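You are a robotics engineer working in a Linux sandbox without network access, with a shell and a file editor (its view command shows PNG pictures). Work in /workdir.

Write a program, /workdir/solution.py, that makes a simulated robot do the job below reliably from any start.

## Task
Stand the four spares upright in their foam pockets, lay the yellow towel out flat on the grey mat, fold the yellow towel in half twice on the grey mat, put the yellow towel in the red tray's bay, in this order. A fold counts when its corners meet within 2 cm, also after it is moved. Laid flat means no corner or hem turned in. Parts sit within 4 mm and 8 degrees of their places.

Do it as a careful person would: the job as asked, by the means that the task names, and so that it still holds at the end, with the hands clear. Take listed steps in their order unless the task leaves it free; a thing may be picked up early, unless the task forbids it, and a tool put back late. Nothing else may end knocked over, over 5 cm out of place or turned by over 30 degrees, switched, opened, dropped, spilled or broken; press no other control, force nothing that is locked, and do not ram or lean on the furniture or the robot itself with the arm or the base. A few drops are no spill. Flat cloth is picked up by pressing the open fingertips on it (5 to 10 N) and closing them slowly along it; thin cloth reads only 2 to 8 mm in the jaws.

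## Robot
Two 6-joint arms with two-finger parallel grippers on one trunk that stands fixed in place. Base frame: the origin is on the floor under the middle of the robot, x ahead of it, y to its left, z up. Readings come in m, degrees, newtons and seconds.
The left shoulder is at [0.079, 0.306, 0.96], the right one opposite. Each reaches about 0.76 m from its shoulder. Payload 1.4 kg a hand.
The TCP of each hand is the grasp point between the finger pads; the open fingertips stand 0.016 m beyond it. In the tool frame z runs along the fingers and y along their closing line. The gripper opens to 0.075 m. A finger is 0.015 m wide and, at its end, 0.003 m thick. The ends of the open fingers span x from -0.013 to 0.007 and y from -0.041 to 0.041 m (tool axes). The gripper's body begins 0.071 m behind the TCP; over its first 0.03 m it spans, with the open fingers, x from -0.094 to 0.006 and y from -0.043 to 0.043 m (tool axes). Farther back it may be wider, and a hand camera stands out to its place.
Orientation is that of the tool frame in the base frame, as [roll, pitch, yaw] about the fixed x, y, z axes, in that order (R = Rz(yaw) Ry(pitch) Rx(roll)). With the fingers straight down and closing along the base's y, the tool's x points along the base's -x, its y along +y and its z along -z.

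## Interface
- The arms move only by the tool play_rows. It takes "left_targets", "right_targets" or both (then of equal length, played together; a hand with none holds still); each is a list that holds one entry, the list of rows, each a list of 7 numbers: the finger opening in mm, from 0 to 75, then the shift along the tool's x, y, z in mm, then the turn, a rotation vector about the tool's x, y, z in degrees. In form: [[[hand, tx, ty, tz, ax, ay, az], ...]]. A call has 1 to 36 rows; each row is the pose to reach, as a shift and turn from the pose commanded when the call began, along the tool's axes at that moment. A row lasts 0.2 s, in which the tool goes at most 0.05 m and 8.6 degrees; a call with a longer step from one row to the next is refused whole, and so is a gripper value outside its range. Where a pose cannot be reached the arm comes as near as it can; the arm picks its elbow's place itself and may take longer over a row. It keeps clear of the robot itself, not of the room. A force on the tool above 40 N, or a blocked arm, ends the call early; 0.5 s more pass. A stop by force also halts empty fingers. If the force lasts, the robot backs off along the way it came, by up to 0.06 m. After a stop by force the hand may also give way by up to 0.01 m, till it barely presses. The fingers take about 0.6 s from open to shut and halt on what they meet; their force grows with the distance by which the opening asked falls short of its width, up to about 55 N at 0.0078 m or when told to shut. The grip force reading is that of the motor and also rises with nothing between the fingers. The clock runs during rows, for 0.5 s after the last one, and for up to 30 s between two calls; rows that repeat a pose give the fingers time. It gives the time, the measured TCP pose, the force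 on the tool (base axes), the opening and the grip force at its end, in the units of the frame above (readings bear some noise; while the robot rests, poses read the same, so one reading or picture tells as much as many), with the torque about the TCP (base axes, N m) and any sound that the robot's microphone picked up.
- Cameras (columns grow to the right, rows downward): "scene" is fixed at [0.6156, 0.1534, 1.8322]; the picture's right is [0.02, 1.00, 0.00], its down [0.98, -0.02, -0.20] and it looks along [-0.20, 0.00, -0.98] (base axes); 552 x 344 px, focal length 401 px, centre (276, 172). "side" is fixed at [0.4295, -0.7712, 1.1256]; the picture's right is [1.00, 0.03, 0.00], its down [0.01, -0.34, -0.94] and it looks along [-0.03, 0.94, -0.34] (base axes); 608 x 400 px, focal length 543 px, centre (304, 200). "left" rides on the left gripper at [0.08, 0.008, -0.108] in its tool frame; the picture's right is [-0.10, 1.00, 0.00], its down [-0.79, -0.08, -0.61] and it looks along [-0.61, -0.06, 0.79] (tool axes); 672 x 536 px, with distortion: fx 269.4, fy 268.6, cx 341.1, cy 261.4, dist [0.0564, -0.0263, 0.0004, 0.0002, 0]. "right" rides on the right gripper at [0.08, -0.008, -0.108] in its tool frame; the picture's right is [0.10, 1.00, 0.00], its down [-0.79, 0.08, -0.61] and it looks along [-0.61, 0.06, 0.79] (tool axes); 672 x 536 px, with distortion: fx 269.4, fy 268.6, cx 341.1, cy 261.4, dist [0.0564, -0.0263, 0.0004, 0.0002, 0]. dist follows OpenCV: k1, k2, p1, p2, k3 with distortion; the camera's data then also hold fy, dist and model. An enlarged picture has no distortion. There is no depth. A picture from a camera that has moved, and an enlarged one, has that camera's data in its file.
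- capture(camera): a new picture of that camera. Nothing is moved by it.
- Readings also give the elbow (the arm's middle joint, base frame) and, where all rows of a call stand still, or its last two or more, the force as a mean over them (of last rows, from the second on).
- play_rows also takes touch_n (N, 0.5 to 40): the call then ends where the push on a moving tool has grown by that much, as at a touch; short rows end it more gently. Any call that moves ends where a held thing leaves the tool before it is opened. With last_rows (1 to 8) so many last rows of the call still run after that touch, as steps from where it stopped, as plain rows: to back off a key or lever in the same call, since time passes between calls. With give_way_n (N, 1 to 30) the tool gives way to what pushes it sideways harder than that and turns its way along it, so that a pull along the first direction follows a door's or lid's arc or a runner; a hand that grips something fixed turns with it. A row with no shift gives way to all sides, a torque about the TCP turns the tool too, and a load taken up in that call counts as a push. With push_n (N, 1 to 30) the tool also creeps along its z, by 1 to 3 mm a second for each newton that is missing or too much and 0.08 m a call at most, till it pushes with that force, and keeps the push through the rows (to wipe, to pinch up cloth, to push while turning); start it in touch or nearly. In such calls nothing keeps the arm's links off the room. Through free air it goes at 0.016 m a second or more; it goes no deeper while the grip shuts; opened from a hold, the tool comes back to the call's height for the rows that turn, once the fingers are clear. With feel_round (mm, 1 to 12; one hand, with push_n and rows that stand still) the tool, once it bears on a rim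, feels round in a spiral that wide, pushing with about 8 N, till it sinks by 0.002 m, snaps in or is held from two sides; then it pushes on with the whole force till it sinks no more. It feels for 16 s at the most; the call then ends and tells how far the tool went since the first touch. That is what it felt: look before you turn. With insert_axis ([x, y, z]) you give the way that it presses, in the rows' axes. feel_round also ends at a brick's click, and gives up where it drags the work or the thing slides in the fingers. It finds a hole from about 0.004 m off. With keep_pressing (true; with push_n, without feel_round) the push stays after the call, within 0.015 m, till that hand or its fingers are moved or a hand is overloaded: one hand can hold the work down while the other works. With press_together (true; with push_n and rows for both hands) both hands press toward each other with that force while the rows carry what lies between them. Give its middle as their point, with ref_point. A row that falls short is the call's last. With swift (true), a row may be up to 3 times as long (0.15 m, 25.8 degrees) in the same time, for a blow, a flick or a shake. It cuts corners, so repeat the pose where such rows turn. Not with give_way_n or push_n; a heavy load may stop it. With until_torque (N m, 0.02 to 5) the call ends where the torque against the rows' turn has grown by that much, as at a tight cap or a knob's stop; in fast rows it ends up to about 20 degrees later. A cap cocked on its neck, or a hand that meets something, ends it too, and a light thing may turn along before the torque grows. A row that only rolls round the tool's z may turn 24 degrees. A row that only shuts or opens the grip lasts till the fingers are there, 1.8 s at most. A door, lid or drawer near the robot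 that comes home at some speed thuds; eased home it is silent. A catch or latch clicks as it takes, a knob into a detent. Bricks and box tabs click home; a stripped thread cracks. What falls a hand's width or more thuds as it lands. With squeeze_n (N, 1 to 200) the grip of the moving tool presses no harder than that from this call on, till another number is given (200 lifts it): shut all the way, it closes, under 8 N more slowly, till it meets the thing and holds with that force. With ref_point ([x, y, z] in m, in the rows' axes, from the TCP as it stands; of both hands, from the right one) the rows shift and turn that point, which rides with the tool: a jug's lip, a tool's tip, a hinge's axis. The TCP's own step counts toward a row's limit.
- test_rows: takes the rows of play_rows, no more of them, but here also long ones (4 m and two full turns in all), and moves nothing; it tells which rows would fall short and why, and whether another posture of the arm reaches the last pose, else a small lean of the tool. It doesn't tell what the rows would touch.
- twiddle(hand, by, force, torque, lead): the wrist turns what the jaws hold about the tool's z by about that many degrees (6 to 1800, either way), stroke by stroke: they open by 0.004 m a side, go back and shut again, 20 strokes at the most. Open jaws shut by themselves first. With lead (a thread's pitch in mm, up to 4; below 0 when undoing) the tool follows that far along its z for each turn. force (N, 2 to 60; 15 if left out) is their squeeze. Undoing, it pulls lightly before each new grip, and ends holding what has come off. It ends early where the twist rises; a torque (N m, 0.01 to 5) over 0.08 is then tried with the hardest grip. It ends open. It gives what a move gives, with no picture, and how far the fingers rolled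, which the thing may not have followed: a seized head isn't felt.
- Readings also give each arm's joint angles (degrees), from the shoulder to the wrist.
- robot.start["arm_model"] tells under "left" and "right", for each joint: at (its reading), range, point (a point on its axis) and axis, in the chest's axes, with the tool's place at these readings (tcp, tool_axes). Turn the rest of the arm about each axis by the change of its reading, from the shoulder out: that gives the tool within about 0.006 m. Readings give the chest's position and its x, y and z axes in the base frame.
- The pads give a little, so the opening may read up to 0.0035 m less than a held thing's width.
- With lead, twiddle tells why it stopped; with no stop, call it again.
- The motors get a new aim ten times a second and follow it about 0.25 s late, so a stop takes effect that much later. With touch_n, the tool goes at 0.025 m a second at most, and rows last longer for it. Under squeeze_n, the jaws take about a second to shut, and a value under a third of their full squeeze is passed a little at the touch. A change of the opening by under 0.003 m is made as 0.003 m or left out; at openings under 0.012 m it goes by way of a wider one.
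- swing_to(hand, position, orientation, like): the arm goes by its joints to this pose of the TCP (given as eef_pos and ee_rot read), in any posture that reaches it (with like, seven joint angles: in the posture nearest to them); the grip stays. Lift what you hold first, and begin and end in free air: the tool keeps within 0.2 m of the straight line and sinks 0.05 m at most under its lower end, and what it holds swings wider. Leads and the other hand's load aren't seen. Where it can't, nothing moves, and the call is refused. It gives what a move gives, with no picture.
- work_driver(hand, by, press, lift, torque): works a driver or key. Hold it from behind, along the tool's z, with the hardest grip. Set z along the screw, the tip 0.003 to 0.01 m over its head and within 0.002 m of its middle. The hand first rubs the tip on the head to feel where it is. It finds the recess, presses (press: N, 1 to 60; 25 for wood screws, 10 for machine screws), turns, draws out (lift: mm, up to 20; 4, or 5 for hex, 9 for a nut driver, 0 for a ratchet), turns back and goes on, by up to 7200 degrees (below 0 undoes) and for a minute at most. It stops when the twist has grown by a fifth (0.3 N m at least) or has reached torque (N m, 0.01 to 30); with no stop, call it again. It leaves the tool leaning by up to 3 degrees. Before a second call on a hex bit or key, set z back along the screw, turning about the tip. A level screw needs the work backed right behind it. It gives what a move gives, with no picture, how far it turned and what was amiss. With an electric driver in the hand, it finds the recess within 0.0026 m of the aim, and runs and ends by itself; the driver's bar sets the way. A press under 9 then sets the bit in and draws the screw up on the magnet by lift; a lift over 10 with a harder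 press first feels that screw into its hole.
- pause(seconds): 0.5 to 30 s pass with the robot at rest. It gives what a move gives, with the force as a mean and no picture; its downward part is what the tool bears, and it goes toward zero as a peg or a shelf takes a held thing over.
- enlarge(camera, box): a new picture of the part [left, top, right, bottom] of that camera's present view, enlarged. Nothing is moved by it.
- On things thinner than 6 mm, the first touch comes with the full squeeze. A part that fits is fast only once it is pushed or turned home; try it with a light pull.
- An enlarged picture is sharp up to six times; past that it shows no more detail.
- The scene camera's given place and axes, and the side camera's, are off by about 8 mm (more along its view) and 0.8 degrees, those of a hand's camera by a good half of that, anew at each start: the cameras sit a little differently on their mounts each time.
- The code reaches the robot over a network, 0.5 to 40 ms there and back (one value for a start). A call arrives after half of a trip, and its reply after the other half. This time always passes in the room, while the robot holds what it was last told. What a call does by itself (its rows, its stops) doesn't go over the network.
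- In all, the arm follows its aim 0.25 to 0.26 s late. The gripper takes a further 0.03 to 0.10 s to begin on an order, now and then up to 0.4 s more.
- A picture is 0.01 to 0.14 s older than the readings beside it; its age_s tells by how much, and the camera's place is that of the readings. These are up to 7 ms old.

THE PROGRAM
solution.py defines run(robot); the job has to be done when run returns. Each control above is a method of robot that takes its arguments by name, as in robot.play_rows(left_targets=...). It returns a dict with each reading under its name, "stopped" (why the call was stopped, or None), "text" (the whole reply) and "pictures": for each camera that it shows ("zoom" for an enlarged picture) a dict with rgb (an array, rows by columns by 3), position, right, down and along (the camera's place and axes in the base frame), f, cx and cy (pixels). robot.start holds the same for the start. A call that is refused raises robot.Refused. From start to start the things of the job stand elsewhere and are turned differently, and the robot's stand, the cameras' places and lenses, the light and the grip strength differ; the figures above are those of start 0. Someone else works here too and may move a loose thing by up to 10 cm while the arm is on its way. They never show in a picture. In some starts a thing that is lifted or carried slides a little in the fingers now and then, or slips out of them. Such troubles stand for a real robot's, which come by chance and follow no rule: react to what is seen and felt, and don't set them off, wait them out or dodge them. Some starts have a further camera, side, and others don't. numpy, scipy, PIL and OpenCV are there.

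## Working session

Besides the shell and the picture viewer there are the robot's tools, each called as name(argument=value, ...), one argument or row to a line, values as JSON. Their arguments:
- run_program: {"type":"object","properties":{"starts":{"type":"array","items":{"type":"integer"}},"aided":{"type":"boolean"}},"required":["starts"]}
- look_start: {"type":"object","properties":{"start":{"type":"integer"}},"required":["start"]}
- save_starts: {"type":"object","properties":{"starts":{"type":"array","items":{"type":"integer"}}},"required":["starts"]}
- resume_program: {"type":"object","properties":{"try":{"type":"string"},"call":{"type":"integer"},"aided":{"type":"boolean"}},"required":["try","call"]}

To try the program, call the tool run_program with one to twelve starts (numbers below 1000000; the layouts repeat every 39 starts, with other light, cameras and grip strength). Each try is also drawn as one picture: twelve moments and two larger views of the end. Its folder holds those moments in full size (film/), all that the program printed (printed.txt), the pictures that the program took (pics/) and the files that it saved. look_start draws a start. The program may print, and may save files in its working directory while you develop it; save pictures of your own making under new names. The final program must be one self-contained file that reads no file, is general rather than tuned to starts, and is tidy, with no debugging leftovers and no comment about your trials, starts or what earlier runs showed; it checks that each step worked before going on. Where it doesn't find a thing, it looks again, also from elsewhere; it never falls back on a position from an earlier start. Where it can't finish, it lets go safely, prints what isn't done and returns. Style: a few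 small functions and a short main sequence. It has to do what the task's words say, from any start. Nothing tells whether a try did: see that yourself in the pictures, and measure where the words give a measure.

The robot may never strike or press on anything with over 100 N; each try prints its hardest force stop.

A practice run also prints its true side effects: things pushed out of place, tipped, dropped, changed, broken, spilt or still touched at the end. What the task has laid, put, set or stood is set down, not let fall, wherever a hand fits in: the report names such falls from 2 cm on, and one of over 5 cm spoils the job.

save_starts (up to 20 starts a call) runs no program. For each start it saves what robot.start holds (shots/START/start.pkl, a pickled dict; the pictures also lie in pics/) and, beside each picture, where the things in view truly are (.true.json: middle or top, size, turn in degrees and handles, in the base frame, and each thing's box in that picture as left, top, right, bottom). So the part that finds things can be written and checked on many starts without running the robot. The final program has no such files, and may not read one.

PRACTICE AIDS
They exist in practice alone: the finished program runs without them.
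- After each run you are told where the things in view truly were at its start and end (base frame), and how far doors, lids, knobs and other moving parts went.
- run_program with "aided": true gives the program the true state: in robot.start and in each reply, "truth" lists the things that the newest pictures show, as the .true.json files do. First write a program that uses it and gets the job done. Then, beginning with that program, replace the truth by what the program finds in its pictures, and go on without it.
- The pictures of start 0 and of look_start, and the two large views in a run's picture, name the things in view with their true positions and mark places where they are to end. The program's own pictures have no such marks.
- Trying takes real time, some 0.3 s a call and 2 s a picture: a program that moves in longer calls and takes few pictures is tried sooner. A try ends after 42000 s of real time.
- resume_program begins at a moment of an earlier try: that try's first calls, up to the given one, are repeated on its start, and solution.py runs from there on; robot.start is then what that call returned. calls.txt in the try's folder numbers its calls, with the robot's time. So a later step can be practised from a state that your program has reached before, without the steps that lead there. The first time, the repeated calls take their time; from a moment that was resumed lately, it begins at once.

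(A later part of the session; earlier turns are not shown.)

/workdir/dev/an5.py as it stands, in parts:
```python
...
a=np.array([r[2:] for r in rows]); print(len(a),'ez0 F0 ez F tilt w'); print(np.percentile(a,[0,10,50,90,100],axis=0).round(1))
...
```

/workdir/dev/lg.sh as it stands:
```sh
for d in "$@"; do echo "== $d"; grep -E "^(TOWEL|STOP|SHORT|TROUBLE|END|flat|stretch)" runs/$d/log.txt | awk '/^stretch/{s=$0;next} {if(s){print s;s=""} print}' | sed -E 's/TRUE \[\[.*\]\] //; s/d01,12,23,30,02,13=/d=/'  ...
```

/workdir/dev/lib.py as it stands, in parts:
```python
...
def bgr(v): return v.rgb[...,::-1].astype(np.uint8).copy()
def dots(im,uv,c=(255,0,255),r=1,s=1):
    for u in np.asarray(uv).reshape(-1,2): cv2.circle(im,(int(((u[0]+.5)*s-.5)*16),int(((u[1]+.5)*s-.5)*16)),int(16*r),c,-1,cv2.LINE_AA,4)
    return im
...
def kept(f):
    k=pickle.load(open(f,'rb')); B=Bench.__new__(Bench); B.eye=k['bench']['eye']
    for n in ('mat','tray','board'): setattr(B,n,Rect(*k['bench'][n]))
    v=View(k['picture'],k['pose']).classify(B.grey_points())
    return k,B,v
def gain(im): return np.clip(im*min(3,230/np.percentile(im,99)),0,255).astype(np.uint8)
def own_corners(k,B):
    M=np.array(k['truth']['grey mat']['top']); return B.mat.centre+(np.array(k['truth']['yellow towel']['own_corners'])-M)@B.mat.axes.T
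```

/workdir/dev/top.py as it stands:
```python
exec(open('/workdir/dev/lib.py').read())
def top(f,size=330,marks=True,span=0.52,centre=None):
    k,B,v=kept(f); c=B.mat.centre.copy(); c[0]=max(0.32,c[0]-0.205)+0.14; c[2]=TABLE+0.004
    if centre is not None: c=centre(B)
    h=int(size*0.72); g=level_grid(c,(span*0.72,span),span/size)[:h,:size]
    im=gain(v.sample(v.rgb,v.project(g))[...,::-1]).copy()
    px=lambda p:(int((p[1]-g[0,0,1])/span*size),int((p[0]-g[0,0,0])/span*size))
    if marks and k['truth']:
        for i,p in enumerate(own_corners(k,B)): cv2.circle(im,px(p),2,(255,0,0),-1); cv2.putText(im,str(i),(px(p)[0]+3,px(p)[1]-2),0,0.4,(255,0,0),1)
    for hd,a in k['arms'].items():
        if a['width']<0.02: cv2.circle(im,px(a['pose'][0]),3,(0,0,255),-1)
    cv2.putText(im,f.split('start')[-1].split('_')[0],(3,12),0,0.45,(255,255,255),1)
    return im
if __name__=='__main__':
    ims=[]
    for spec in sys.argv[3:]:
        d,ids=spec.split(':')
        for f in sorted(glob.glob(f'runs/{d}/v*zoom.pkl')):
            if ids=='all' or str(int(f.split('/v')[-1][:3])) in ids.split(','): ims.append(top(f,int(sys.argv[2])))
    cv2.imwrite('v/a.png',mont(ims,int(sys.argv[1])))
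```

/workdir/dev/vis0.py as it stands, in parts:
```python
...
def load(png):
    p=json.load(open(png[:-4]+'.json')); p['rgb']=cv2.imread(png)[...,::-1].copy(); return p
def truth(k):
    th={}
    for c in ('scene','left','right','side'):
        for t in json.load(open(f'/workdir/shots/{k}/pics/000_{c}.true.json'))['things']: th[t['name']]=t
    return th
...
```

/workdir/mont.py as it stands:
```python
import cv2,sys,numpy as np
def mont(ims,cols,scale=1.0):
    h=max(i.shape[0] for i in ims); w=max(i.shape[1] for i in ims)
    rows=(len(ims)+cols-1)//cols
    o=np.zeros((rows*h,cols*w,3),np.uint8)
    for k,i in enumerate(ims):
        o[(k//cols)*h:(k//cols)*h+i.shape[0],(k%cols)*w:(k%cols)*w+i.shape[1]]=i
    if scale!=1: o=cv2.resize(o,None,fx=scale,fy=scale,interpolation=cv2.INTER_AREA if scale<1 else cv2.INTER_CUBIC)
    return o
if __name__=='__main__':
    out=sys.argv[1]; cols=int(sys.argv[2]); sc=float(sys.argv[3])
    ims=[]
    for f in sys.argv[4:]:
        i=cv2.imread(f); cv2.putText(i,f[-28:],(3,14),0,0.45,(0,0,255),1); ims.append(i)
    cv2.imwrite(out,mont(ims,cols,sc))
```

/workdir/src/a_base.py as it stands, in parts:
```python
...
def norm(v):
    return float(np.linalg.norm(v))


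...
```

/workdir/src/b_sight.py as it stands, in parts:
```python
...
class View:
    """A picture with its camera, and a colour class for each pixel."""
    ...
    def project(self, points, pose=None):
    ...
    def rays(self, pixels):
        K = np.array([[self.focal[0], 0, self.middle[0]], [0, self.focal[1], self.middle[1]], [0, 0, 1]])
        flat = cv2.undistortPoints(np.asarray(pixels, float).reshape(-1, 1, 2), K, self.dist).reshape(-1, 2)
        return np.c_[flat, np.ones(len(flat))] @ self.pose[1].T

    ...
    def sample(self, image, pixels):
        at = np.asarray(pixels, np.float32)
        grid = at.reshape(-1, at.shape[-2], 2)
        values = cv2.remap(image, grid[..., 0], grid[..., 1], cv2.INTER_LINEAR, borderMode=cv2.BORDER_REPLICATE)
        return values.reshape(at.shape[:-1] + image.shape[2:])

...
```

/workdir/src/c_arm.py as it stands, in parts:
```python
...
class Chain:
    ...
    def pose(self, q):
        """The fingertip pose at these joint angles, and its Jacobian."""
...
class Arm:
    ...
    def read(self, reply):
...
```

View /workdir/start0/pics/000_scene.png

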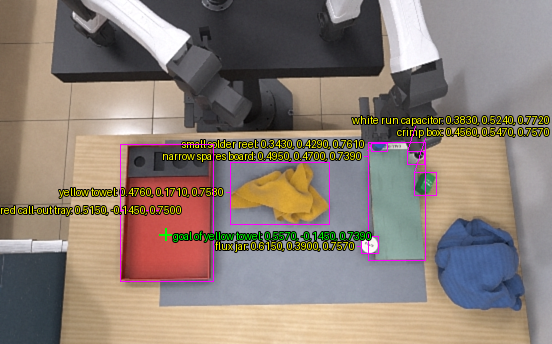

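View /workdir/start0/pics/000_side.png

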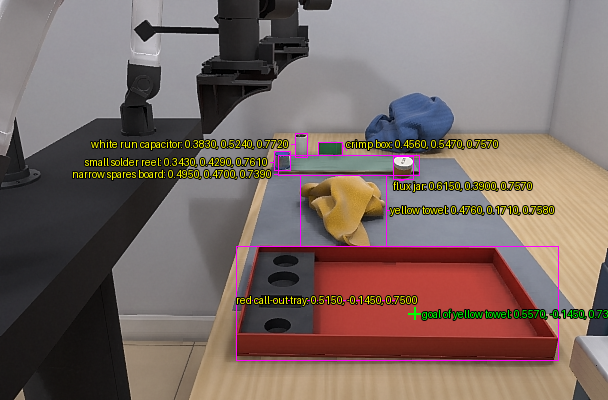

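```bash
cd /workdir; python dev/top.py 5 330 012_start6:all 012_start9:all; sh dev/lg.sh 012_start6 012_start9
```

```text
== 012_start6
TOWEL 5 20.1 box [158. 252.] at [-50. -37.] yaw 17.3 area 0.242 open 0.26 d=[109, 149, 214, 43, 238, 72]
flat? [0.158  0.2518] 17.3 0.242 0.092 -0.0708 [-0.0726 -0.0358  0.003 ]
TOWEL 9 52.2 box [149. 179.] at [43. 10.] yaw -8.3 area 0.181 open 0.26 d=[90, 245, 6, 261, 260, 243]
TOWEL 11 69.2 box [149. 181.] at [43. 11.] yaw -8.3 area 0.181 open 0.26 d=[90, 245, 6, 261, 261, 243]
stretch 0.474 0.469
TOWEL 15 105.9 box [220. 405.] at [29. 15.] yaw -5.2 area 0.546 open 0.59 d=[209, 354, 272, 343, 460, 145]
stretch 0.368 0.354
TOWEL 21 146.4 box [277. 376.] at [57. -9.] yaw 7.1 area 0.925 open 0.93 d=[250, 378, 277, 342, 452, 439]
flat? [0.2772 0.3758] 7.1 0.925 0.0312 -0.0099 [ 0.0344 -0.0081  0.003 ]
stretch 0.367 0.356
TOWEL 30 186.6 box [280. 379.] at [16. -4.] yaw 0.7 area 1.010 open 1.0 d=[275, 373, 274, 376, 465, 464]
flat? [0.2801 0.3792] 0.7 1.01 0.0079 -0.0673 [-0.0066 -0.0029  0.003 ]
TOWEL 41 211.0 box [135. 299.] at [ 82. -15.] yaw 1.1 area 0.289 open 0.49 d=[12, 375, 21, 361, 363, 373]
TOWEL 42 227.7 box [148. 386.] at [88. -5.] yaw 3.6 area 0.505 open 0.5 d=[33, 378, 5, 363, 364, 377]
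TOWEL 48 254.3 box [144. 159.] at [ 97. -96.] yaw 8.2 area 0.160 open 0.26 d=[34, 40, 12, 13, 14, 28]
TOWEL 49 264.4 box [157. 200.] at [  95. -120.] yaw 2.3 area 0.273 open 0.28 d=[33, 40, 24, 23, 7, 30]
TOWEL 54 286.6 box [118. 134.] at [  97. -329.] yaw 41.1 area 0.069 open 0.12 d=[17, 44, 31, 18, 26, 29]
TOWEL 56 300.5 box [170. 198.] at [  17. -336.] yaw 1.7 area 0.278 open 0.28 d=[25, 58, 35, 18, 35, 40]
== 012_start9
TOWEL 5 18.5 box [155. 247.] at [-43. -36.] yaw 19.9 area 0.236 open 0.26 d=[109, 149, 214, 43, 238, 72]
flat? [0.1553 0.2471] 19.9 0.236 0.1023 -0.0785 [-0.1073 -0.0424  0.003 ]
TOWEL 9 48.0 box [152. 139.] at [135.  74.] yaw 13.3 area 0.144 open 0.23 d=[139, 108, 88, 166, 221, 28]
stretch 0.48 0.46
TOWEL 13 90.3 box [189. 440.] at [68.  1.] yaw 0.1 area 0.401 open 0.43 d=[224, 340, 190, 281, 449, 153]
stretch 0.373 0.357
TOWEL 19 133.8 box [278. 374.] at [102.  -0.] yaw 5.6 area 0.885 open 0.88 d=[278, 351, 189, 378, 430, 431]
flat? [0.2779 0.374 ] 5.6 0.885 0.0383 0.012 [ 0.0377 -0.0069  0.003 ]
stretch 0.36 0.347
TOWEL 28 175.1 box [279. 377.] at [71.  9.] yaw -1.1 area 1.002 open 0.99 d=[268, 375, 276, 369, 464, 458]
flat? [0.2794 0.377 ] -1.1 1.002 0.0103 -0.0109 [0.0068 0.0028 0.003 ]
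TOWEL 39 197.1 box [137. 318.] at [138. -20.] yaw -0.7 area 0.338 open 0.5 d=[13, 360, 16, 372, 365, 367]
TOWEL 40 209.7 box [142. 383.] at [142.   8.] yaw 1.7 area 0.508 open 0.54 d=[1, 368, 8, 375, 367, 376]
TOWEL 46 237.6 box [149. 110.] at [149. -38.] yaw -2.4 area 0.110 open 0.27 d=[12, 42, 12, 41, 30, 53]
TOWEL 48 252.4 box [148. 199.] at [148. -92.] yaw -1.9 area 0.268 open 0.28 d=[33, 24, 12, 21, 10, 17]
TOWEL 53 274.0 box [38. 57.] at [  86. -331.] yaw 21.9 area 0.014 open 0.11 d=[15, 28, 22, 49, 31, 50]
TOWEL 55 288.9 box [149. 183.] at [  15. -339.] yaw -6.2 area 0.244 open 0.25 d=[13, 26, 16, 29, 14, 42]
```

View /workdir/v/a.png

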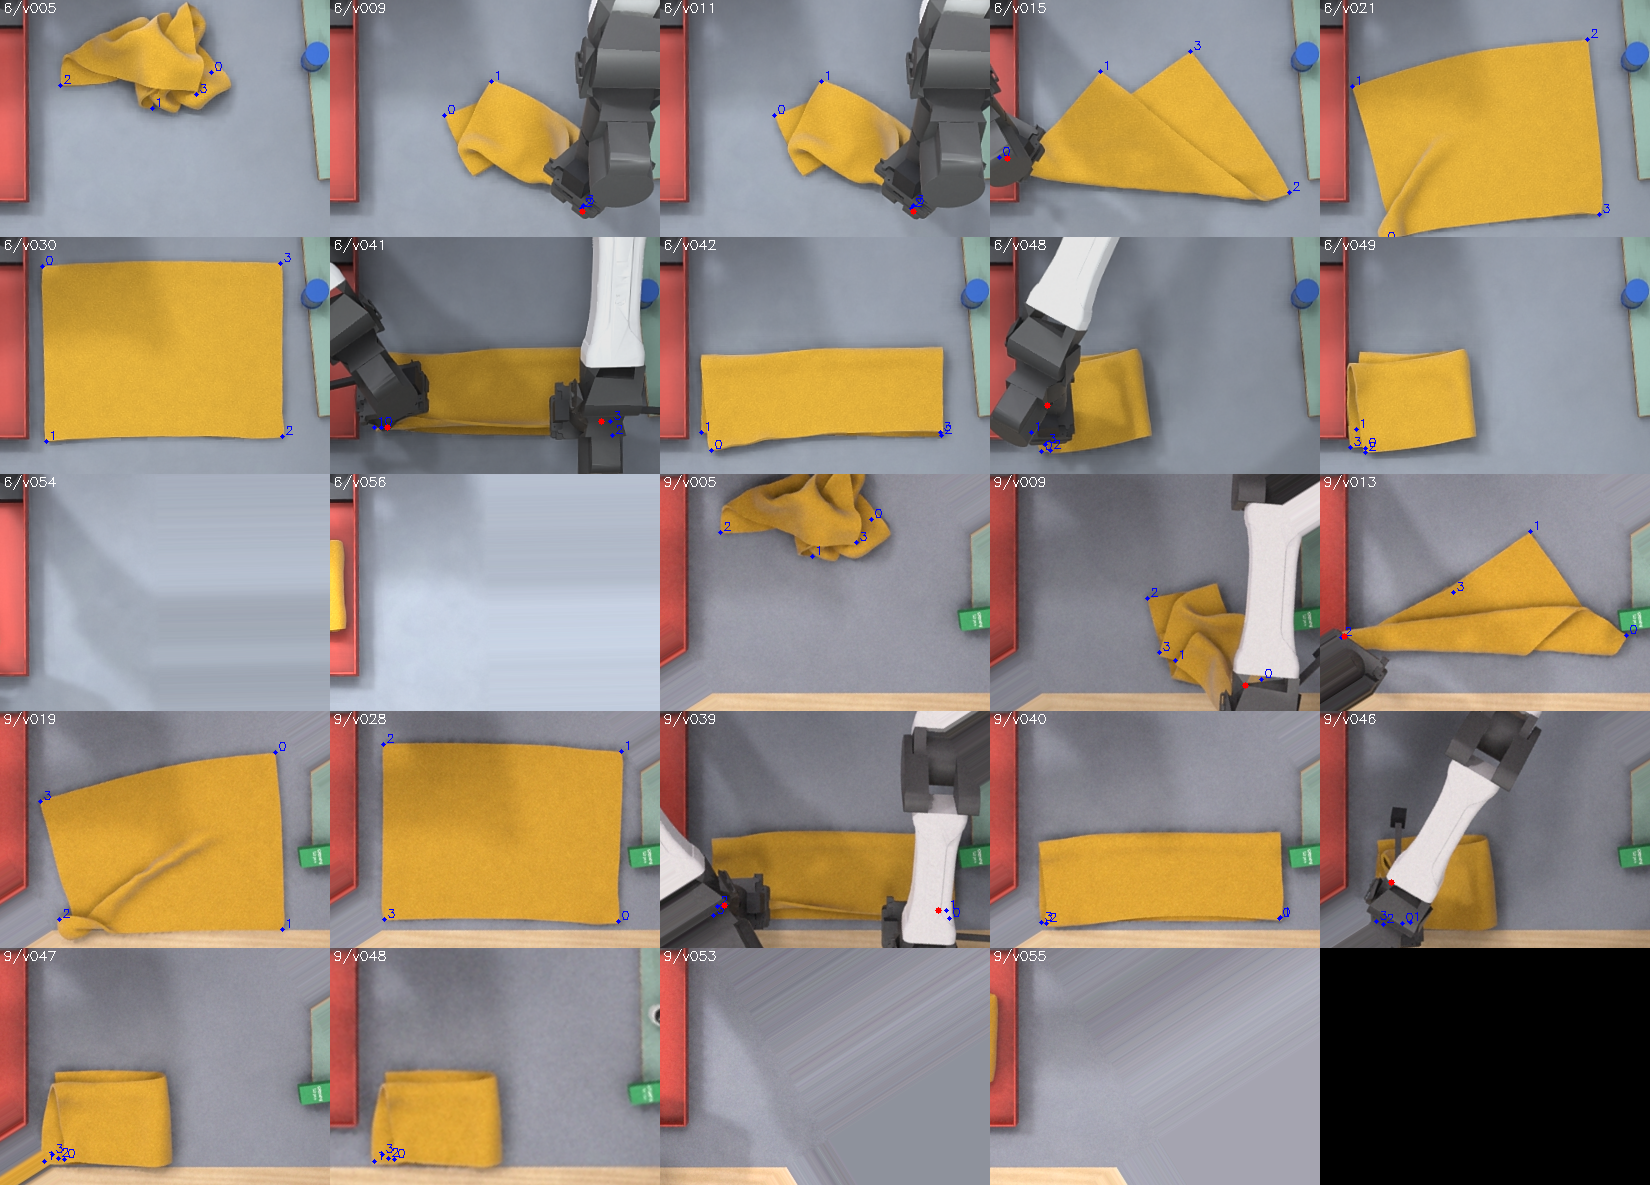

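```bash
cd /workdir; for d in 012_start6 012_start9; do echo == $d; awk '/^flat/{n=NR} {a[NR]=$0} END{for(i=n-1;i<=NR;i++) print a[i]}' runs/$d/log.txt | grep -E "^(TOWEL|pinch|   t=|   grip)" | sed -E 's/ r=\[[^]]*\]//; s/ dq=.*//; s/ +/ /g; s/box.*TRUE//; s/open.*//' | cut -c1-150 | head -44; done
```

```text
== 012_start6
TOWEL 30 186.6  [[-115, -194, 3], [160, -187, 6], [153, 186, 3], [-121, 182, 3]] 
pinch plan left [0.3152 0.3543 0.735 ] [0.9999 0.015 0. ] 0.0
pinch plan right [0.3195 0.0114 0.735 ] [0.9999 0.0103 0. ] 0.0
 t=194.9 left p=[0.3189 0.3521 0.8047] e=[-2.9 -2.3 -2.3] tilt=6 F=[0. 0.2 1.8] w=0.0348 g=0.0
 t=194.9 right p=[0.3246 0.0118 0.8071] e=[-1.4 0.3 0.1] tilt=7 F=[0.5 0.5 1.8] w=0.0354 g=0.1
 t=196.7 left p=[0.32 0.3547 0.7555] e=[-1.7 0.3 -1.5] tilt=6 F=[-1.4 0.2 2.4] w=0.0348 g=0.1
 t=196.7 right p=[0.3244 0.0115 0.7553] e=[-1.6 0. -1.7] tilt=6 F=[-1.2 0.6 1.2] w=0.0354 g=0.1
 t=198.0 left p=[0.3175 0.355 0.7382] e=[-4.2 0.6 1.2] tilt=6 F=[-1.6 0.1 7.1] w=0.0348 g=0.1
 t=198.0 right p=[0.3246 0.0095 0.7382] e=[-1.4 -2. 1.2] tilt=6 F=[-1.4 -0.3 4.4] w=0.0354 g=0.4
 t=201.6 left p=[0.3232 0.3549 0.7396] e=[1.5 0.5 2.6] tilt=7 F=[-4.1 -3.7 19.6] w=0.0063 g=43.5
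 t=201.6 right p=[0.3303 0.0141 0.7374] e=[4.3 2.6 0.4] tilt=7 F=[-1.2 -3. 9.2] w=0.0048 g=9.5
 grip 202.3 [(0.0063, 43.8), (0.0048, 9.1)] None
 grip 203.1 [(0.0063, 43.3), (0.0048, 8.9)] None
 grip 203.8 [(0.006, 43.4), (0.0048, 9.0)] None
 t=205.4 left p=[0.3266 0.3538 0.7709] e=[ 3.4 -1.1 1.3] tilt=7 F=[-0.3 -1.1 -2.4] w=0.0027 g=24.4
 t=205.4 right p=[0.3297 0.0167 0.7648] e=[-0.5 2.5 -2.5] tilt=6 F=[-0.4 -0.7 -1.8] w=0.0045 g=7.1
 t=209.3 left p=[0.5555 0.3554 0.769 ] e=[ 1.1 -2.5 2.3] tilt=1 F=[-8. -0.3 0.9] w=0.0027 g=24.8
 t=209.3 right p=[0.5636 0.0202 0.779 ] e=[ 4.7 6.4 12.3] tilt=24 F=[-0.3 0.1 1.7] w=0.0042 g=5.8
 t=211.0 left p=[0.5641 0.3563 0.7513] e=[-1.6 -1.8 4.3] tilt=0 F=[-8.5 -0.7 2.8] w=0.0027 g=25.1
 t=211.0 right p=[0.5728 0.0175 0.7518] e=[2.6 3.6 4.8] tilt=26 F=[0.2 0.8 2.1] w=0.0042 g=7.2
TOWEL 41 211.0  [[139, -178, 21], [139, -190, 3], [150, 185, 3], [129, 183, 24]] 
 grip 216.7 [(0.0297, 0.1), (0.0303, 0.1)] None
 t=219.1 left p=[0.5837 0.3589 0.7916] e=[-2. 0.6 -5.4] tilt=3 F=[ 0.2 0.5 -2.1] w=0.0297 g=0.0
 t=219.1 right p=[0.5906 0.013 0.7918] e=[ 0.4 -1.1 -5.2] tilt=29 F=[ 1.9 2.1 -2. ] w=0.0303 g=0.2
 t=227.7 left p=[0.1138 0.513 0.9846] e=[ 0.5 -0.4 4.6] tilt=1 F=[1.3 2.3 1.3] w=0.0297 g=0.0
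 t=227.7 right p=[ 0.1136 -0.5124 0.9849] e=[0.2 1. 4.9] tilt=1 F=[ 2.2 -2.4 1.4] w=0.0303 g=0.1
TOWEL 42 227.7  [[175, -179, 14], [146, -194, 3], [151, 184, 3], [146, 183, 14]] 
pinch plan left [0.5107 0.3764 0.735 ] [ 0.0624 -0.998 0. ] 0.0
 t=232.3 left p=[0.5094 0.3668 0.8083] e=[-1.8 -1.2 -0.1] tilt=10 F=[-2.1 -0.4 1.1] w=0.0387 g=0.1
 t=233.9 left p=[0.5135 0.3689 0.7598] e=[2.3 0.9 1.3] tilt=10 F=[0. 0.5 1.7] w=0.0387 g=0.1
 t=235.4 left p=[0.5126 0.3678 0.7415] e=[ 1.4 -0.2 3.1] tilt=10 F=[-0.1 0.4 2.3] w=0.0387 g=0.0
 t=243.6 left p=[0.5138 0.366 0.7423] e=[ 2.6 -2. 3.9] tilt=11 F=[-0.9 -0.3 9.8] w=0.0084 g=18.4
 grip 244.4 [(0.0084, 18.6)] None
 grip 245.1 [(0.0084, 18.6)] None
 grip 245.8 [(0.0084, 18.4)] None
 t=247.4 left p=[0.5125 0.3671 0.7682] e=[-1.3 1.2 -4.1] tilt=10 F=[-0.3 0.6 -2.1] w=0.0039 g=54.4
 t=252.5 left p=[0.5351 0.0359 0.7859] e=[3. 4.2 4.1] tilt=15 F=[-3.3 3.3 0.9] w=0.0039 g=54.1
 t=254.3 left p=[0.5382 0.0182 0.762 ] e=[5. 3.2 9. ] tilt=16 F=[-7.1 4.5 3. ] w=0.0039 g=54.1
TOWEL 48 254.3  [[177, -179, 9], [147, -194, 3], [175, -165, 44], [166, -173, 52]] 
 grip 255.4 [(0.03, 0.1)] None
 t=257.8 left p=[ 0.5343 -0.0007 0.7973] e=[-0.2 4.2 -5.7] tilt=19 F=[-1.1 0.8 -2.2] w=0.03 g=0.2
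 t=264.4 left p=[0.113 0.5133 0.9829] e=[-0.4 -0.2 2.9] tilt=1 F=[0.4 1.6 1.4] w=0.03 g=0.1
 t=264.4 right p=[ 0.1138 -0.5156 0.9793] e=[ 0.4 -2.2 -0.7] tilt=0 F=[-1.9 1.4 -1.2] w=0.0303 g=0.1
TOWEL 49 264.4  [[171, -188, 3], [141, -202, 3], [178, -188, 13], [170, -211, 12]] 
== 012_start9
TOWEL 28 175.1  [[212, 194, 11], [-56, 199, 9], [-68, -176, 3], [208, -175, 5]] 
pinch plan left [0.3367 0.3302 0.735 ] [ 1. -0.0097 0. ] 0.0
pinch plan right [ 0.3268 -0.0113 0.735 ] [ 1. -0.0047 0. ] 0.0
 t=183.8 left p=[0.3393 0.3322 0.8044] e=[-4. 2. -2.6] tilt=6 F=[-0.3 -0.2 1.8] w=0.0352 g=0.0
 t=183.8 right p=[ 0.3315 -0.0122 0.806 ] e=[-1.8 -0.9 -1. ] tilt=6 F=[-0.4 0.3 1.9] w=0.0352 g=0.1
 t=185.3 left p=[0.3411 0.3307 0.7555] e=[-2.1 0.5 -1.5] tilt=6 F=[1. 0.3 2.1] w=0.0352 g=0.1
 t=185.3 right p=[ 0.332 -0.0122 0.7566] e=[-1.3 -0.8 -0.4] tilt=6 F=[ 0.3 -0.3 1.9] w=0.0352 g=0.1
 t=186.6 left p=[0.34 0.3307 0.7356] e=[-3.2 0.5 -1.4] tilt=6 F=[0.4 0.7 3.5] w=0.0349 g=0.0
 t=186.6 right p=[ 0.3313 -0.0133 0.7418] e=[-2. -1.9 4.8] tilt=6 F=[0.1 1.4 7.2] w=0.0352 g=0.2
 t=189.7 left p=[0.3454 0.3252 0.7387] e=[ 2.2 -5. 1.7] tilt=8 F=[1.3 0.3 6.5] w=0.0026 g=52.2
 t=189.7 right p=[ 0.3297 -0.0129 0.7431] e=[-3.6 -1.5 6.1] tilt=6 F=[-1.2 1.1 16.3] w=0.0051 g=35.1
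 t=191.2 left p=[0.3488 0.3241 0.7701] e=[ 3.4 -1.1 1.4] tilt=7 F=[ 0.4 0.2 -3.2] w=0.0026 g=52.0
 t=191.2 right p=[ 0.3336 -0.0126 0.7729] e=[ 3.9 0.3 -0.2] tilt=7 F=[ 0.6 0.5 -1.9] w=0.0026 g=52.3
 t=195.3 left p=[0.576 0.3273 0.7699] e=[ 1.9 -0.7 3.4] tilt=1 F=[-7.2 -0.5 1. ] w=0.0026 g=52.0
 t=195.3 right p=[ 0.566 -0.0091 0.7705] e=[0.3 3.4 3.8] tilt=15 F=[-2.5 -0.7 1.6] w=0.0026 g=52.2
 t=197.1 left p=[0.5879 0.3276 0.7487] e=[ 2.5 -0.2 1.7] tilt=0 F=[-7.4 1.2 1. ] w=0.0026 g=52.4
 t=197.1 right p=[ 0.5781 -0.0093 0.7519] e=[1.1 3.2 4.9] tilt=17 F=[3.2 2.8 6.2] w=0.0026 g=51.9
TOWEL 39 197.1  [[207, 196, 3], [195, 191, 26], [188, -169, 15], [202, -176, 3]] 
 grip 199.0 [(0.0304, 0.0), (0.0298, 0.0)] None
 t=201.6 left p=[0.6038 0.3279 0.7938] e=[-1.5 0.3 -3.2] tilt=4 F=[-0.7 0.2 -1.7] w=0.0304 g=0.1
 t=201.6 right p=[ 0.5981 -0.0157 0.7951] e=[ 1.1 -3.1 -1.9] tilt=21 F=[ 3.2 1.6 -1.1] w=0.0298 g=0.1
 t=209.7 left p=[0.1133 0.513 0.9841] e=[-0.2 -0.5 4.1] tilt=1 F=[1.7 2.2 1. ] w=0.0304 g=0.1
 t=209.7 right p=[ 0.1128 -0.5103 0.9832] e=[-0.7 3.2 3.2] tilt=0 F=[ 1.4 -3.1 1.9] w=0.0298 g=0.1
TOWEL 40 209.7  [[207, 196, 5], [206, 197, 15], [214, -171, 19], [213, -179, 4]] 
pinch plan left [0.5297 0.3491 0.735 ] [ 0.0289 -0.9996 0. ] 0.0
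 t=214.7 left p=[0.5282 0.3325 0.8096] e=[-1.9 -2. 1.1] tilt=8 F=[ 0.9 -0.6 1.2] w=0.0515 g=0.0
 t=216.3 left p=[0.5278 0.3346 0.7552] e=[-2.3 0.1 -3.3] tilt=8 F=[-0.6 -0.5 1.3] w=0.0515 g=0.1
 t=217.2 left p=[0.5277 0.3342 0.7547] e=[-2.4 -0.4 -3.8] tilt=8 F=[-8.1 -1.7 1.5] w=0.0515 g=0.0
 t=218.6 left p=[0.5269 0.3345 0.7384] e=[-3.3 -0. -0. ] tilt=8 F=[2.7 0.5 5. ] w=0.0515 g=0.1
 t=227.2 left p=[0.5346 0.3367 0.7426] e=[4.5 2.2 4.1] tilt=8 F=[-0.3 -0.2 11.2] w=0.0077 g=18.5
 grip 227.9 [(0.0074, 18.2)] None
 grip 228.6 [(0.0074, 17.9)] None
 grip 229.3 [(0.0074, 17.3)] None
 t=230.9 left p=[0.5378 0.3368 0.7747] e=[2.4 0.9 2.1] tilt=8 F=[-3.2 -1.1 -1. ] w=0.0058 g=9.7
 t=235.5 left p=[0.5422 0.0199 0.7818] e=[3. 2.2 3.9] tilt=16 F=[-2.9 3.1 0.8] w=0.0058 g=9.8
 t=237.6 left p=[0.5434 0.0022 0.762 ] e=[ 3.7 -0.1 9. ] tilt=18 F=[-3.4 3. 2.5] w=0.0042 g=52.2
TOWEL 46 237.6  [[214, -130, 44], [212, -118, 52], [216, -160, 15], [211, -171, 4]] 
 grip 243.2 [(0.0304, 0.3)] None
 t=245.6 left p=[ 0.5416 -0.0133 0.797 ] e=[ 1.4 4.3 -6. ] tilt=20 F=[ 0.6 0.5 -2.3] w=0.0304 g=0.1
 t=252.4 left p=[0.1149 0.512 0.9836] e=[ 1.4 -1.4 3.6] tilt=1 F=[1.7 2.9 1.1] w=0.0304 g=0.0
 t=252.4 right p=[ 0.1137 -0.5152 0.9796] e=[ 0.2 -1.8 -0.4] tilt=0 F=[-0.2 2.6 -0.8] w=0.0298 g=0.0
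TOWEL 48 252.4  [[212, -158, 26], [216, -191, 11], [211, -168, 8], [205, -178, 4]] 
pinch plan right [0.4667 0.0601 0.735 ] [ 0.9995 -0.0331 0. ] 0.0
 t=260.8 right p=[0.4806 0.0656 0.8142] e=[1.5 5.9 3. ] tilt=17 F=[-5.1 -6. -0.6] w=0.0467 g=0.1
```

```bash
cd /workdir; python - <<'E'
exec(open('/workdir/dev/lib.py').read())
T=truth(0)
for n,t in T.items(): print(n,{k:v for k,v in t.items() if k not in('name','box')})
import collections
S=collections.defaultdict(set)
for k in range(26):
    for n,t in truth(k).items():
        if 'size' in t: S[n].add(tuple(t['size']))
for n in S: print(n,list(S[n])[:6])
E
ls runs/006_start3 runs/006_start3/pics runs/004_start0/pics runs/007_start1/pics | head -90 | tr '\n' ' '
```

```text
small solder reel {'centre': [0.343, 0.429, 0.761], 'size': [0.036, 0.036, 0.034], 'yaw': 60.0, 'tilt': 0, 'foot_top_z': [0.744, 0.778]}
flux jar {'centre': [0.615, 0.39, 0.757], 'size': [0.042, 0.042, 0.034], 'yaw': 69.0, 'tilt': 16, 'foot_top_z': [0.733, 0.781]}
crimp box {'centre': [0.456, 0.547, 0.757], 'size': [0.028, 0.052, 0.032], 'yaw': -122.0, 'tilt': 16, 'foot_top_z': [0.735, 0.78]}
white run capacitor {'centre': [0.383, 0.524, 0.772], 'size': [0.03, 0.03, 0.056], 'yaw': 54.0, 'tilt': 0, 'foot_top_z': [0.744, 0.8]}
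yellow towel {'centre': [0.476, 0.171, 0.758], 'corners': [[0.515, 0.287, 0.741], [0.397, 0.236, 0.745], [0.478, 0.024, 0.743], [0.512, 0.021, 0.738]], 'top_z': 0.808, 'own_corners': [[0.492, 0.258, 0.738], [0.549, 0.165, 0.739], [0.512, 0.021, 0.738], [0.528, 0.234, 0.765]], 'lies_open': 0.26}
grey mat {'top': [0.54, 0.185, 0.735], 'size': [0.7, 0.45], 'yaw': -90.0}
red tray's bay {'top': [0.557, -0.145, 0.739], 'size': [0.22, 0.266], 'yaw': -90.0}
narrow spares board {'centre': [0.495, 0.47, 0.739], 'size': [0.13, 0.32, 0.009], 'yaw': -90.0, 'tilt': 0, 'foot_top_z': [0.735, 0.744]}
red call-out tray {'centre': [0.515, -0.145, 0.75], 'size': [0.23, 0.36, 0.03], 'yaw': -90.0, 'tilt': 0, 'foot_top_z': [0.735, 0.765]}
small solder reel [(0.036, 0.036, 0.034)]
flux jar [(0.042, 0.042, 0.034)]
crimp box [(0.028, 0.052, 0.032)]
white run capacitor [(0.03, 0.03, 0.056)]
grey mat [(0.7, 0.45)]
red tray's bay [(0.22, 0.266)]
narrow spares board [(0.13, 0.32, 0.009)]
red call-out tray [(0.23, 0.36, 0.03)]
runs/004_start0/pics: 000_left.json 000_left.png 000_right.json 000_right.png 000_scene.json 000_scene.png 000_side.json 000_side.png 002_right.json 002_right.png 004_right.json 004_right.png 007_right.json 007_right.png 008_side.json 008_side.png 011_right.json 011_right.png 013_right.json 013_right.png 014_side.json 014_side.png 016_left.json 016_left.png 019_left.json 019_left.png 021_left.json 021_left.png 023_left.json 023_left.png 024_side.json 024_side.png 027_side.json 027_side.png 028_scene.json 028_scene.png 029_left.json 029_left.png 030_right.json 030_right.png  runs/006_start3: calls.txt film film.png log.pkl pics printed.txt solution.py  runs/006_start3/pics: 000_left.json 000_left.png 000_right.json 000_right.png 000_scene.json 000_scene.png 000_side.json 000_side.png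 004_left.json 004_left.png 005_right.json 005_right.png 009_left.json 009_left.png 010_right.json 010_right.png 015_left.json 015_left.png 016_right.json 016_right.png 019_left.json 019_left.png 020_right.json 020_right.png 024_left.json 024_left.png 025_right.json 025_right.png 030_left.json 030_left.png 031_right.json 031_right.png 034_left.json 034_left.png 035_right.json 035_right.png 039_left.json 039_left.png 
```

```bash
cd /workdir; ls runs/012_start6/v0[34]*.pkl runs/012_start9/v0[234]*.pkl | sed 's/.*start//' | tr '\n' ' '; cat > dev/crop.py <<'E'
exec(open('/workdir/dev/lib.py').read())
ims=[]; cols=int(sys.argv[1]); half=int(sys.argv[2]); size=int(sys.argv[3])
for spec in sys.argv[4:]:
    d,ids=spec.split(':')
    for i in ids.split(','):
        f=glob.glob(f'runs/{d}/v{int(i):03d}_*.pkl')[0]; k,B,v=kept(f); h=f.split('_')[-1][:-4]; p,R=k['arms'][h]['pose']
        u=v.project(p).round().astype(int); s=size/(2*half); M=np.float32([[s,0,size/2-s*u[0]],[0,s,size/2-s*u[1]]])
        im=cv2.warpAffine(gain(bgr(v)),M,(size,size),flags=cv2.INTER_CUBIC); w=k['arms'][h]['width']
        for q in (p+R[:,1]*w/2,p-R[:,1]*w/2): dots(im,v.project(q)@M[:,:2].T+M[:,2],(0,0,255),2)
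        if k['truth'] and 'yellow towel' in k['truth']: dots(im,v.project(own_corners(k,B))@M[:,:2].T+M[:,2],(255,0,0),2)
        cv2.putText(im,f"{d.split('start')[-1]}:{i} {h} w={w*1000:.1f}",(3,14),0,0.45,(255,255,255),1); ims.append(im)
cv2.imwrite('v/a.png',mont(ims,cols))
E
python dev/crop.py 4 90 330 012_start6:33,35,37,39,34,36,38,40 012_start9:31,33,35,37,32,34,36,38
```

```text
6/v030_zoom.pkl 6/v031_left.pkl 6/v032_right.pkl 6/v033_left.pkl 6/v034_right.pkl 6/v035_left.pkl 6/v036_right.pkl 6/v037_left.pkl 6/v038_right.pkl 6/v039_left.pkl 6/v040_right.pkl 6/v041_zoom.pkl 6/v042_zoom.pkl 6/v043_left.pkl 6/v044_left.pkl 6/v045_left.pkl 6/v046_left.pkl 6/v047_left.pkl 6/v048_zoom.pkl 6/v049_zoom.pkl 9/v020_left.pkl 9/v021_right.pkl 9/v022_left.pkl 9/v023_right.pkl 9/v024_left.pkl 9/v025_right.pkl 9/v026_left.pkl 9/v027_right.pkl 9/v028_zoom.pkl 9/v029_left.pkl 9/v030_right.pkl 9/v031_left.pkl 9/v032_right.pkl 9/v033_left.pkl 9/v034_right.pkl 9/v035_left.pkl 9/v036_right.pkl 9/v037_left.pkl 9/v038_right.pkl 9/v039_zoom.pkl 9/v040_zoom.pkl 9/v041_left.pkl 9/v042_left.pkl 9/v043_left.pkl 9/v044_left.pkl 9/v045_left.pkl 9/v046_zoom.pkl 9/v047_zoom.pkl 9/v048_zoom.pkl 9/v049_right.pkl 
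```

View /workdir/v/a.png

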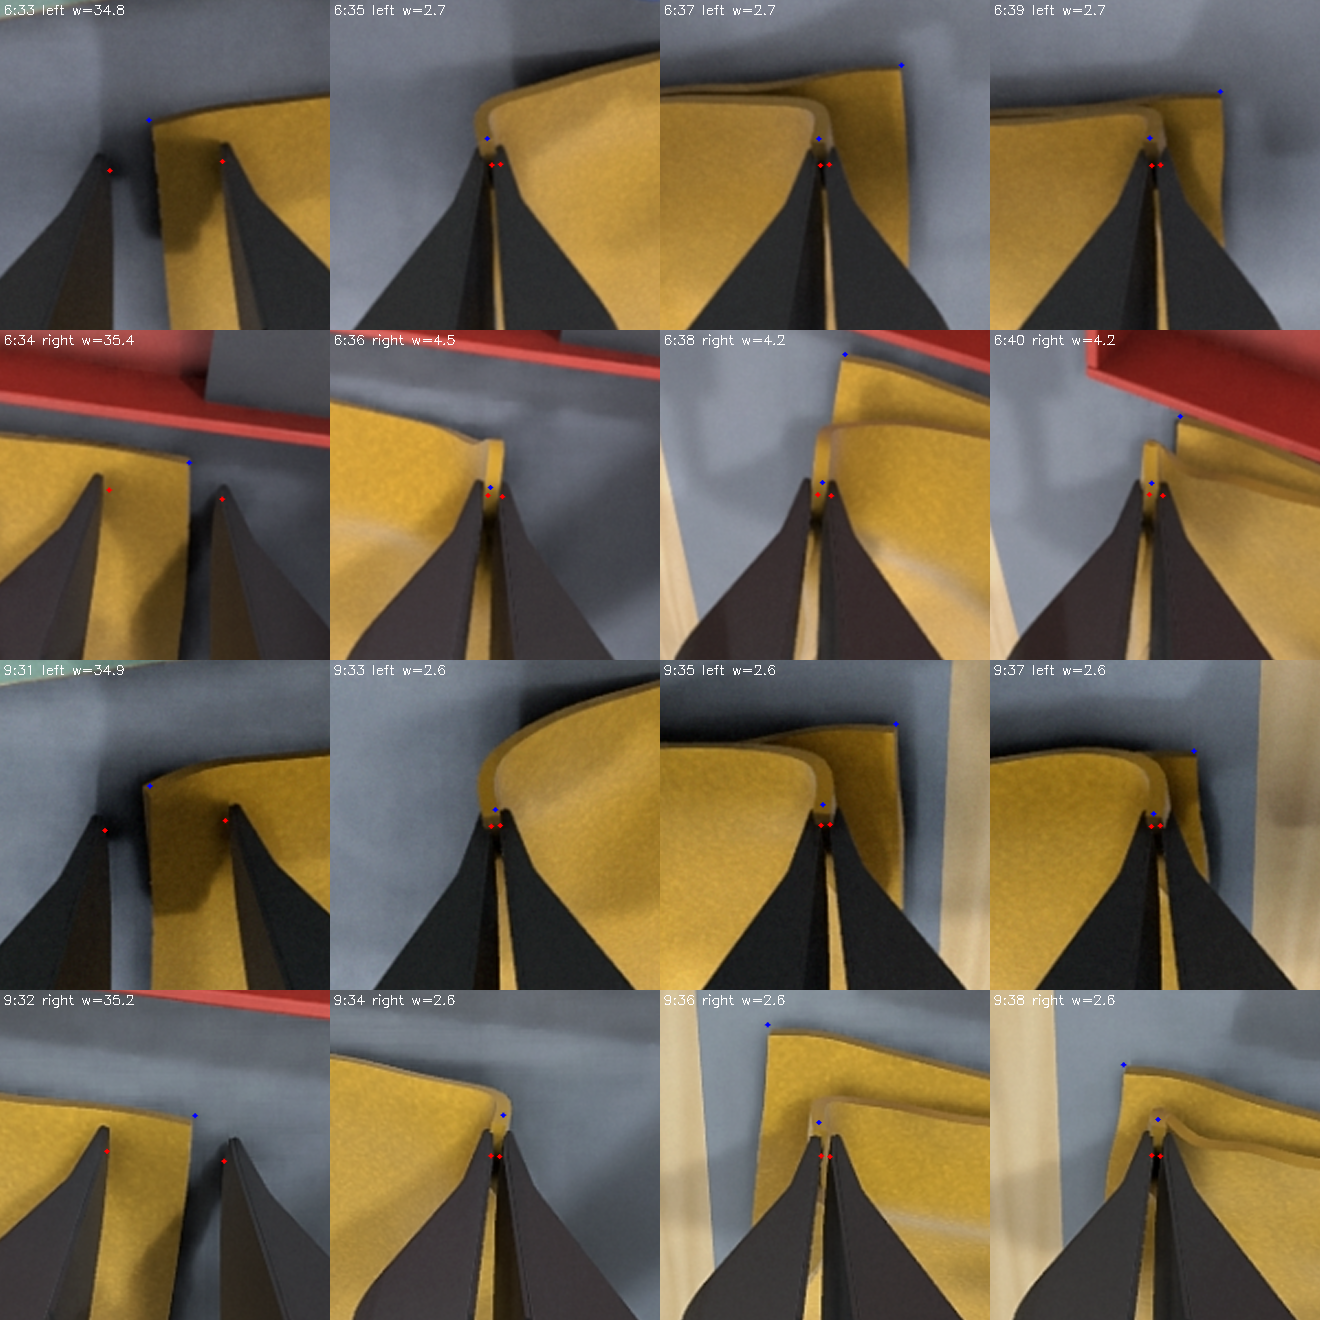

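```bash
cd /workdir; cat dev/an5.py; cat > dev/t8.py <<'E'
exec(open('/workdir/dev/lib.py').read())
def apexes(view,tips):
    out=[]
    light=cv2.GaussianBlur(view.rgb.max(2),(0,0),0.5)
    for u in view.project(tips):
        g=u+np.stack(np.meshgrid(np.arange(-22,22,0.25),np.arange(-22,30,0.25)),-1)
        p=view.sample(light,g); level=np.mean(np.percentile(p,[4,45]))
        lab,_=ndimage.label(p<level); ids=np.bincount(lab[-1])[1:]
        if not len(ids): return None
        rows,cols=np.nonzero(lab==ids.argmax()+1); top=rows<rows.min()+6
        out.append([g[0,cols[top],0].mean(),g[rows.min(),0,1]])
    return np.array(out)
if __name__=='__main__':
  ims=[]
  for d in (2,6,7,9,14,16,17,19):
    for f in sorted(glob.glob(f'runs/012_start{d}/v00[1-4]*.pkl')):
        k=pickle.load(open(f,'rb')); h=f.split('_')[-1][:-4]; v=View(k['picture']); p,R=k['arms'][h]['reading']; w=k['arms'][h]['width']
        tips=np.array([p+R@[0.007,s*(w/2+0.0015),0] for s in(-1,1)]); a=apexes(v,tips); u=v.project(tips)
        r=v.rays(a); r/=np.linalg.norm(r,axis=1,keepdims=True); e=v.pose[0]
        # depths such that the tips are apart along y
        lam=np.linalg.lstsq(np.c_[-r[0],r[1]],tips[1]-tips[0],rcond=None)[0]; mid=e+(lam[0]*r[0]+lam[1]*r[1])/2
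        print(d,h,(a-u).round(1).ravel(),'tip in tool',(R.T@(mid-tips.mean(0))*1000).round(1),'mount est',(k['arms'][h]['error'][12:15]*1000).round(1))
        if f[-14:-10] in('v001','v002') or 'v001' in f or 'v002' in f:
            im=gain(bgr(v)); c=u[0].round().astype(int); crop=cv2.resize(im[c[1]-25:c[1]+35,c[0]-30:c[0]+30],None,fx=3,fy=3,interpolation=cv2.INTER_CUBIC); dots(crop,a[0]-c+[30,25],(0,0,255),2,3); ims.append(crop)
  cv2.imwrite('v/a.png',mont(ims,8))
E
python dev/t8.py; python dev/an5.py 012 | cut -c1-170 | head -20
```

```text
import re,glob,sys,numpy as np
rows=[]
for f in sorted(glob.glob(f'runs/{sys.argv[1]}_start*/log.txt')):
    last={}
    for l in open(f):
        m=re.match(r'\s+t=([\d.]+) (\w+) p=\[(.*?)\] e=\[(.*?)\].*tilt=(\d+) F=\[(.*?)\] w=([\d.]+) g=([\d.]+)',l)
        if not m: continue
        h=m[2]; p,e,F=(np.array(m[i].split(),float) for i in (3,4,6)); w=float(m[7])
        if h in last and last[h][0]>0.02 and w<0.02 and p[2]<0.76: rows.append((f.split('start')[1][:-8],h[0],last[h][1][2],last[h][2][2],e[2],F[2],int(m[5]),w*1000))
        last[h]=(w,e,F)
a=np.array([r[2:] for r in rows]); print(len(a),'ez0 F0 ez F tilt w'); print(np.percentile(a,[0,10,50,90,100],axis=0).round(1))
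for s in sorted({r[:2] for r in rows}):
    b=np.array([r[2:] for r in rows if r[:2]==s]); print(s,len(b),b.mean(0).round(1),b[:,2].std().round(1),b[:,-1].round(1).tolist())
2 left [6.  7.  7.4 6.8] tip in tool [-2.6  3.2 -3.2] mount est [ 0.1 -0.7 -0.1]
2 right [-5.5  1.  -1.2 -2.2] tip in tool [ 2.  -1.9 -3.1] mount est [ 1.6 -0.7  1.8]
2 left [5.7 7.5 7.  7. ] tip in tool [-2.7  3.  -3.3] mount est [ 0.3 -0.9 -0.5]
2 right [-4.   0.2  1.5  1.8] tip in tool [ 2.2 -0.8 -4.9] mount est [-1.8 -0.8  2.4]
6 left [ -5.3   0.2 -11.2   0.2] tip in tool [-2.5 -4.7  4.7] mount est [ 0.6  0.5 -0.4]
6 right [ -4.7   3.5 -11.6   3.5] tip in tool [-5.6 -4.   5.1] mount est [0.9 0.2 0.8]
6 left [ -5.4   1.2 -11.1   1.2] tip in tool [-2.8 -4.7  4.2] mount est [ 0.9  0.2 -1.9]
6 right [ -4.9   4.5 -12.4   4. ] tip in tool [-6.3 -4.2  5.4] mount est [ 1.2  0.1 -0.3]
7 left [ 5.3  9.5 -2.9 10. ] tip in tool [-8.6 -0.1  3.9] mount est [ 0.3  0.5 -1.2]
7 right [ 4.4  4.8 -1.   4.5] tip in tool [-4.6  1.3  3. ] mount est [0.7 0.9 0.6]
7 left [ 5.9  9.5 -2.2 10.5] tip in tool [-8.7  0.2  3.7] mount est [ 0.4  0.4 -1.4]
7 right [ 4.9  6.5 12.5  1.5] tip in tool [ 2.4  4.1 -7.4] mount est [-0.8  1.3  0.1]
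9 left [-0.9  2.2  7.7  1.5] tip in tool [ 3.   2.  -7.3] mount est [-0.   1.   1.1]
9 right [-0.9 -6.8 -1.5 -6.5] tip in tool [ 2.4 -0.9  2.8] mount est [-0.7  1.1 -0.9]
9 left [-1.1  3.2  6.9  2.5] tip in tool [ 2.4  1.6 -7.1] mount est [-0.1  1.  -0.1]
9 right [-1.  -5.2 -1.3 -5.8] tip in tool [ 2.  -0.8  2.2] mount est [-0.7  1.1 -1.4]
14 left [-8.1 -1.2 -6.9 -1. ] tip in tool [ 1.6 -3.8 -0.8] mount est [-0.4  0.2 -0.3]
14 right [ -5.4  10.  -12.1   8.5] tip in tool [-8.2 -4.1  3. ] mount est [-0.2  0.3 -1.5]
14 left [-8.1 -1.2 -7.1 -1.5] tip in tool [ 1.5 -3.8 -0.6] mount est [-0.5  0.3  0.3]
14 right [ -4.2  11.  -12.    8.8] tip in tool [-9.  -3.7  3.8] mount est [-0.1  0.4 -1.8]
16 left [-0.1  1.   3.9  0.2] tip in tool [ 1.5  1.1 -3.4] mount est [1.3 0.7 1.5]
16 right [-1.9 13.   1.7 13.8] tip in tool [-3.6  0.3 -7.3] mount est [-0.4  0.  -0.5]
16 left [0.5 1.  4.5 0.2] tip in tool [ 1.5  1.4 -3.4] mount est [1.7 0.5 0.9]
16 right [ 0.2 14.2  2.2 15.2] tip in tool [-4.9  1.1 -6.5] mount est [-0.4  0.2  1.2]
17 left [-18.8  -2.8  -7.   -6. ] tip in tool [ 7.9 -5.6 -8.3] mount est [-0.4  1.6  1.4]
17 right [-0.1 -4.8  3.4 -3.8] tip in tool [ 3.6  0.6 -1.6] mount est [-2.2  0.  -0.5]
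17 left [-17.7  -3.2  -6.3  -5.8] tip in tool [ 7.7 -5.1 -7.9] mount est [-0.5  1.5  2. ]
17 right [-0.5 -3.5  1.9 -3. ] tip in tool [ 2.6  0.1 -1. ] mount est [-1.8  0.9 -1. ]
19 left [-1.1  3.  -1.8  2.5] tip in tool [-1.4 -0.9 -0.4] mount est [-0.4  0.2 -0.7]
19 right [-0.4  1.  -2.6 -0.8] tip in tool [-1.3 -0.7  2. ] mount est [0.4 0.2 0.9]
19 left [-0.1  2.8 -0.8  2. ] tip in tool [-1.2 -0.4 -0.3] mount est [-0.5  0.2 -1.2]
19 right [ 0.7  2.2 -3.4  0.5] tip in tool [-2.8 -0.5  3.2] mount est [ 0.5  0.2 -0.5]
96 ez0 F0 ez F tilt w
[[-5.6  0.5 -6.7  0.2  4.   0. ]
 [-1.6  1.4 -1.9  4.6  6.   2.4]
 [ 1.   3.2  0.6  9.6  7.   4.3]
 [ 4.4  7.2  4.  13.8 25.   6.9]
 [15.3 14.4  8.4 24.8 41.  13.2]]
('14', 'l') 3 [ 6.1  3.1  3.8  7.8 14.7  4.2] 3.3 [2.6, 4.8, 5.2]
('16', 'l') 6 [-0.8  3.2  0.   9.5  7.   5.6] 1.0 [6.7, 2.6, 8.1, 4.1, 7.8, 4.4]
('16', 'r') 3 [-2.8  1.7 -3.7  3.6 17.3  2.5] 2.6 [5.2, 2.2, 0.0]
('17', 'l') 13 [-0.6  1.8 -2.5  6.   7.6  3.4] 0.9 [4.3, 4.1, 3.5, 3.9, 4.3, 2.2, 4.6, 2.2, 2.5, 2.4, 4.2, 2.4, 3.9]
('17', 'r') 6 [-0.6  2.9 -0.4  7.3 11.   4.3] 1.1 [3.8, 4.3, 7.3, 3.9, 2.4, 4.1]
('19', 'l') 11 [ 1.3  4.3  1.  10.6 11.   4.7] 0.8 [6.4, 4.8, 4.8, 4.0, 5.0, 5.2, 2.4, 6.6, 4.0, 4.4, 4.2]
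('19', 'r') 6 [ 4.1  4.5  3.1 12.  17.   3.9] 2.5 [5.4, 2.4, 4.2, 3.0, 4.0, 4.4]
('2', 'l') 13 [0.3 4.4 0.3 9.8 8.5 3.7] 0.8 [5.0, 3.6, 4.7, 2.5, 4.3, 3.2, 4.3, 3.6, 2.5, 3.2, 2.9, 4.3, 4.0]
('2', 'r') 4 [ 2.6  2.   0.1  8.  31.2  5.8] 1.6 [4.0, 8.6, 5.4, 5.4]
('6', 'l') 5 [ 2.   5.7  2.9 13.9  8.   5.9] 0.7 [5.4, 3.6, 6.0, 6.3, 8.4]
('6', 'r') 4 [ 1.5  4.4  1.5  8.8 14.8  6.8] 0.7 [2.7, 6.3, 4.8, 13.2]
('7', 'l') 8 [ 4.7  9.1  4.3 17.8  7.1  5.4] 1.0 [4.1, 2.7, 5.4, 5.1, 4.8, 4.8, 7.1, 8.8]
('7', 'r') 5 [ 0.4  2.1  0.   7.9 13.6  3.9] 2.2 [5.1, 2.4, 4.8, 2.4, 4.8]
('9', 'l') 5 [-0.8  2.8  0.2  7.8  7.   4.2] 2.3 [3.8, 3.5, 3.2, 2.6, 7.7]
```

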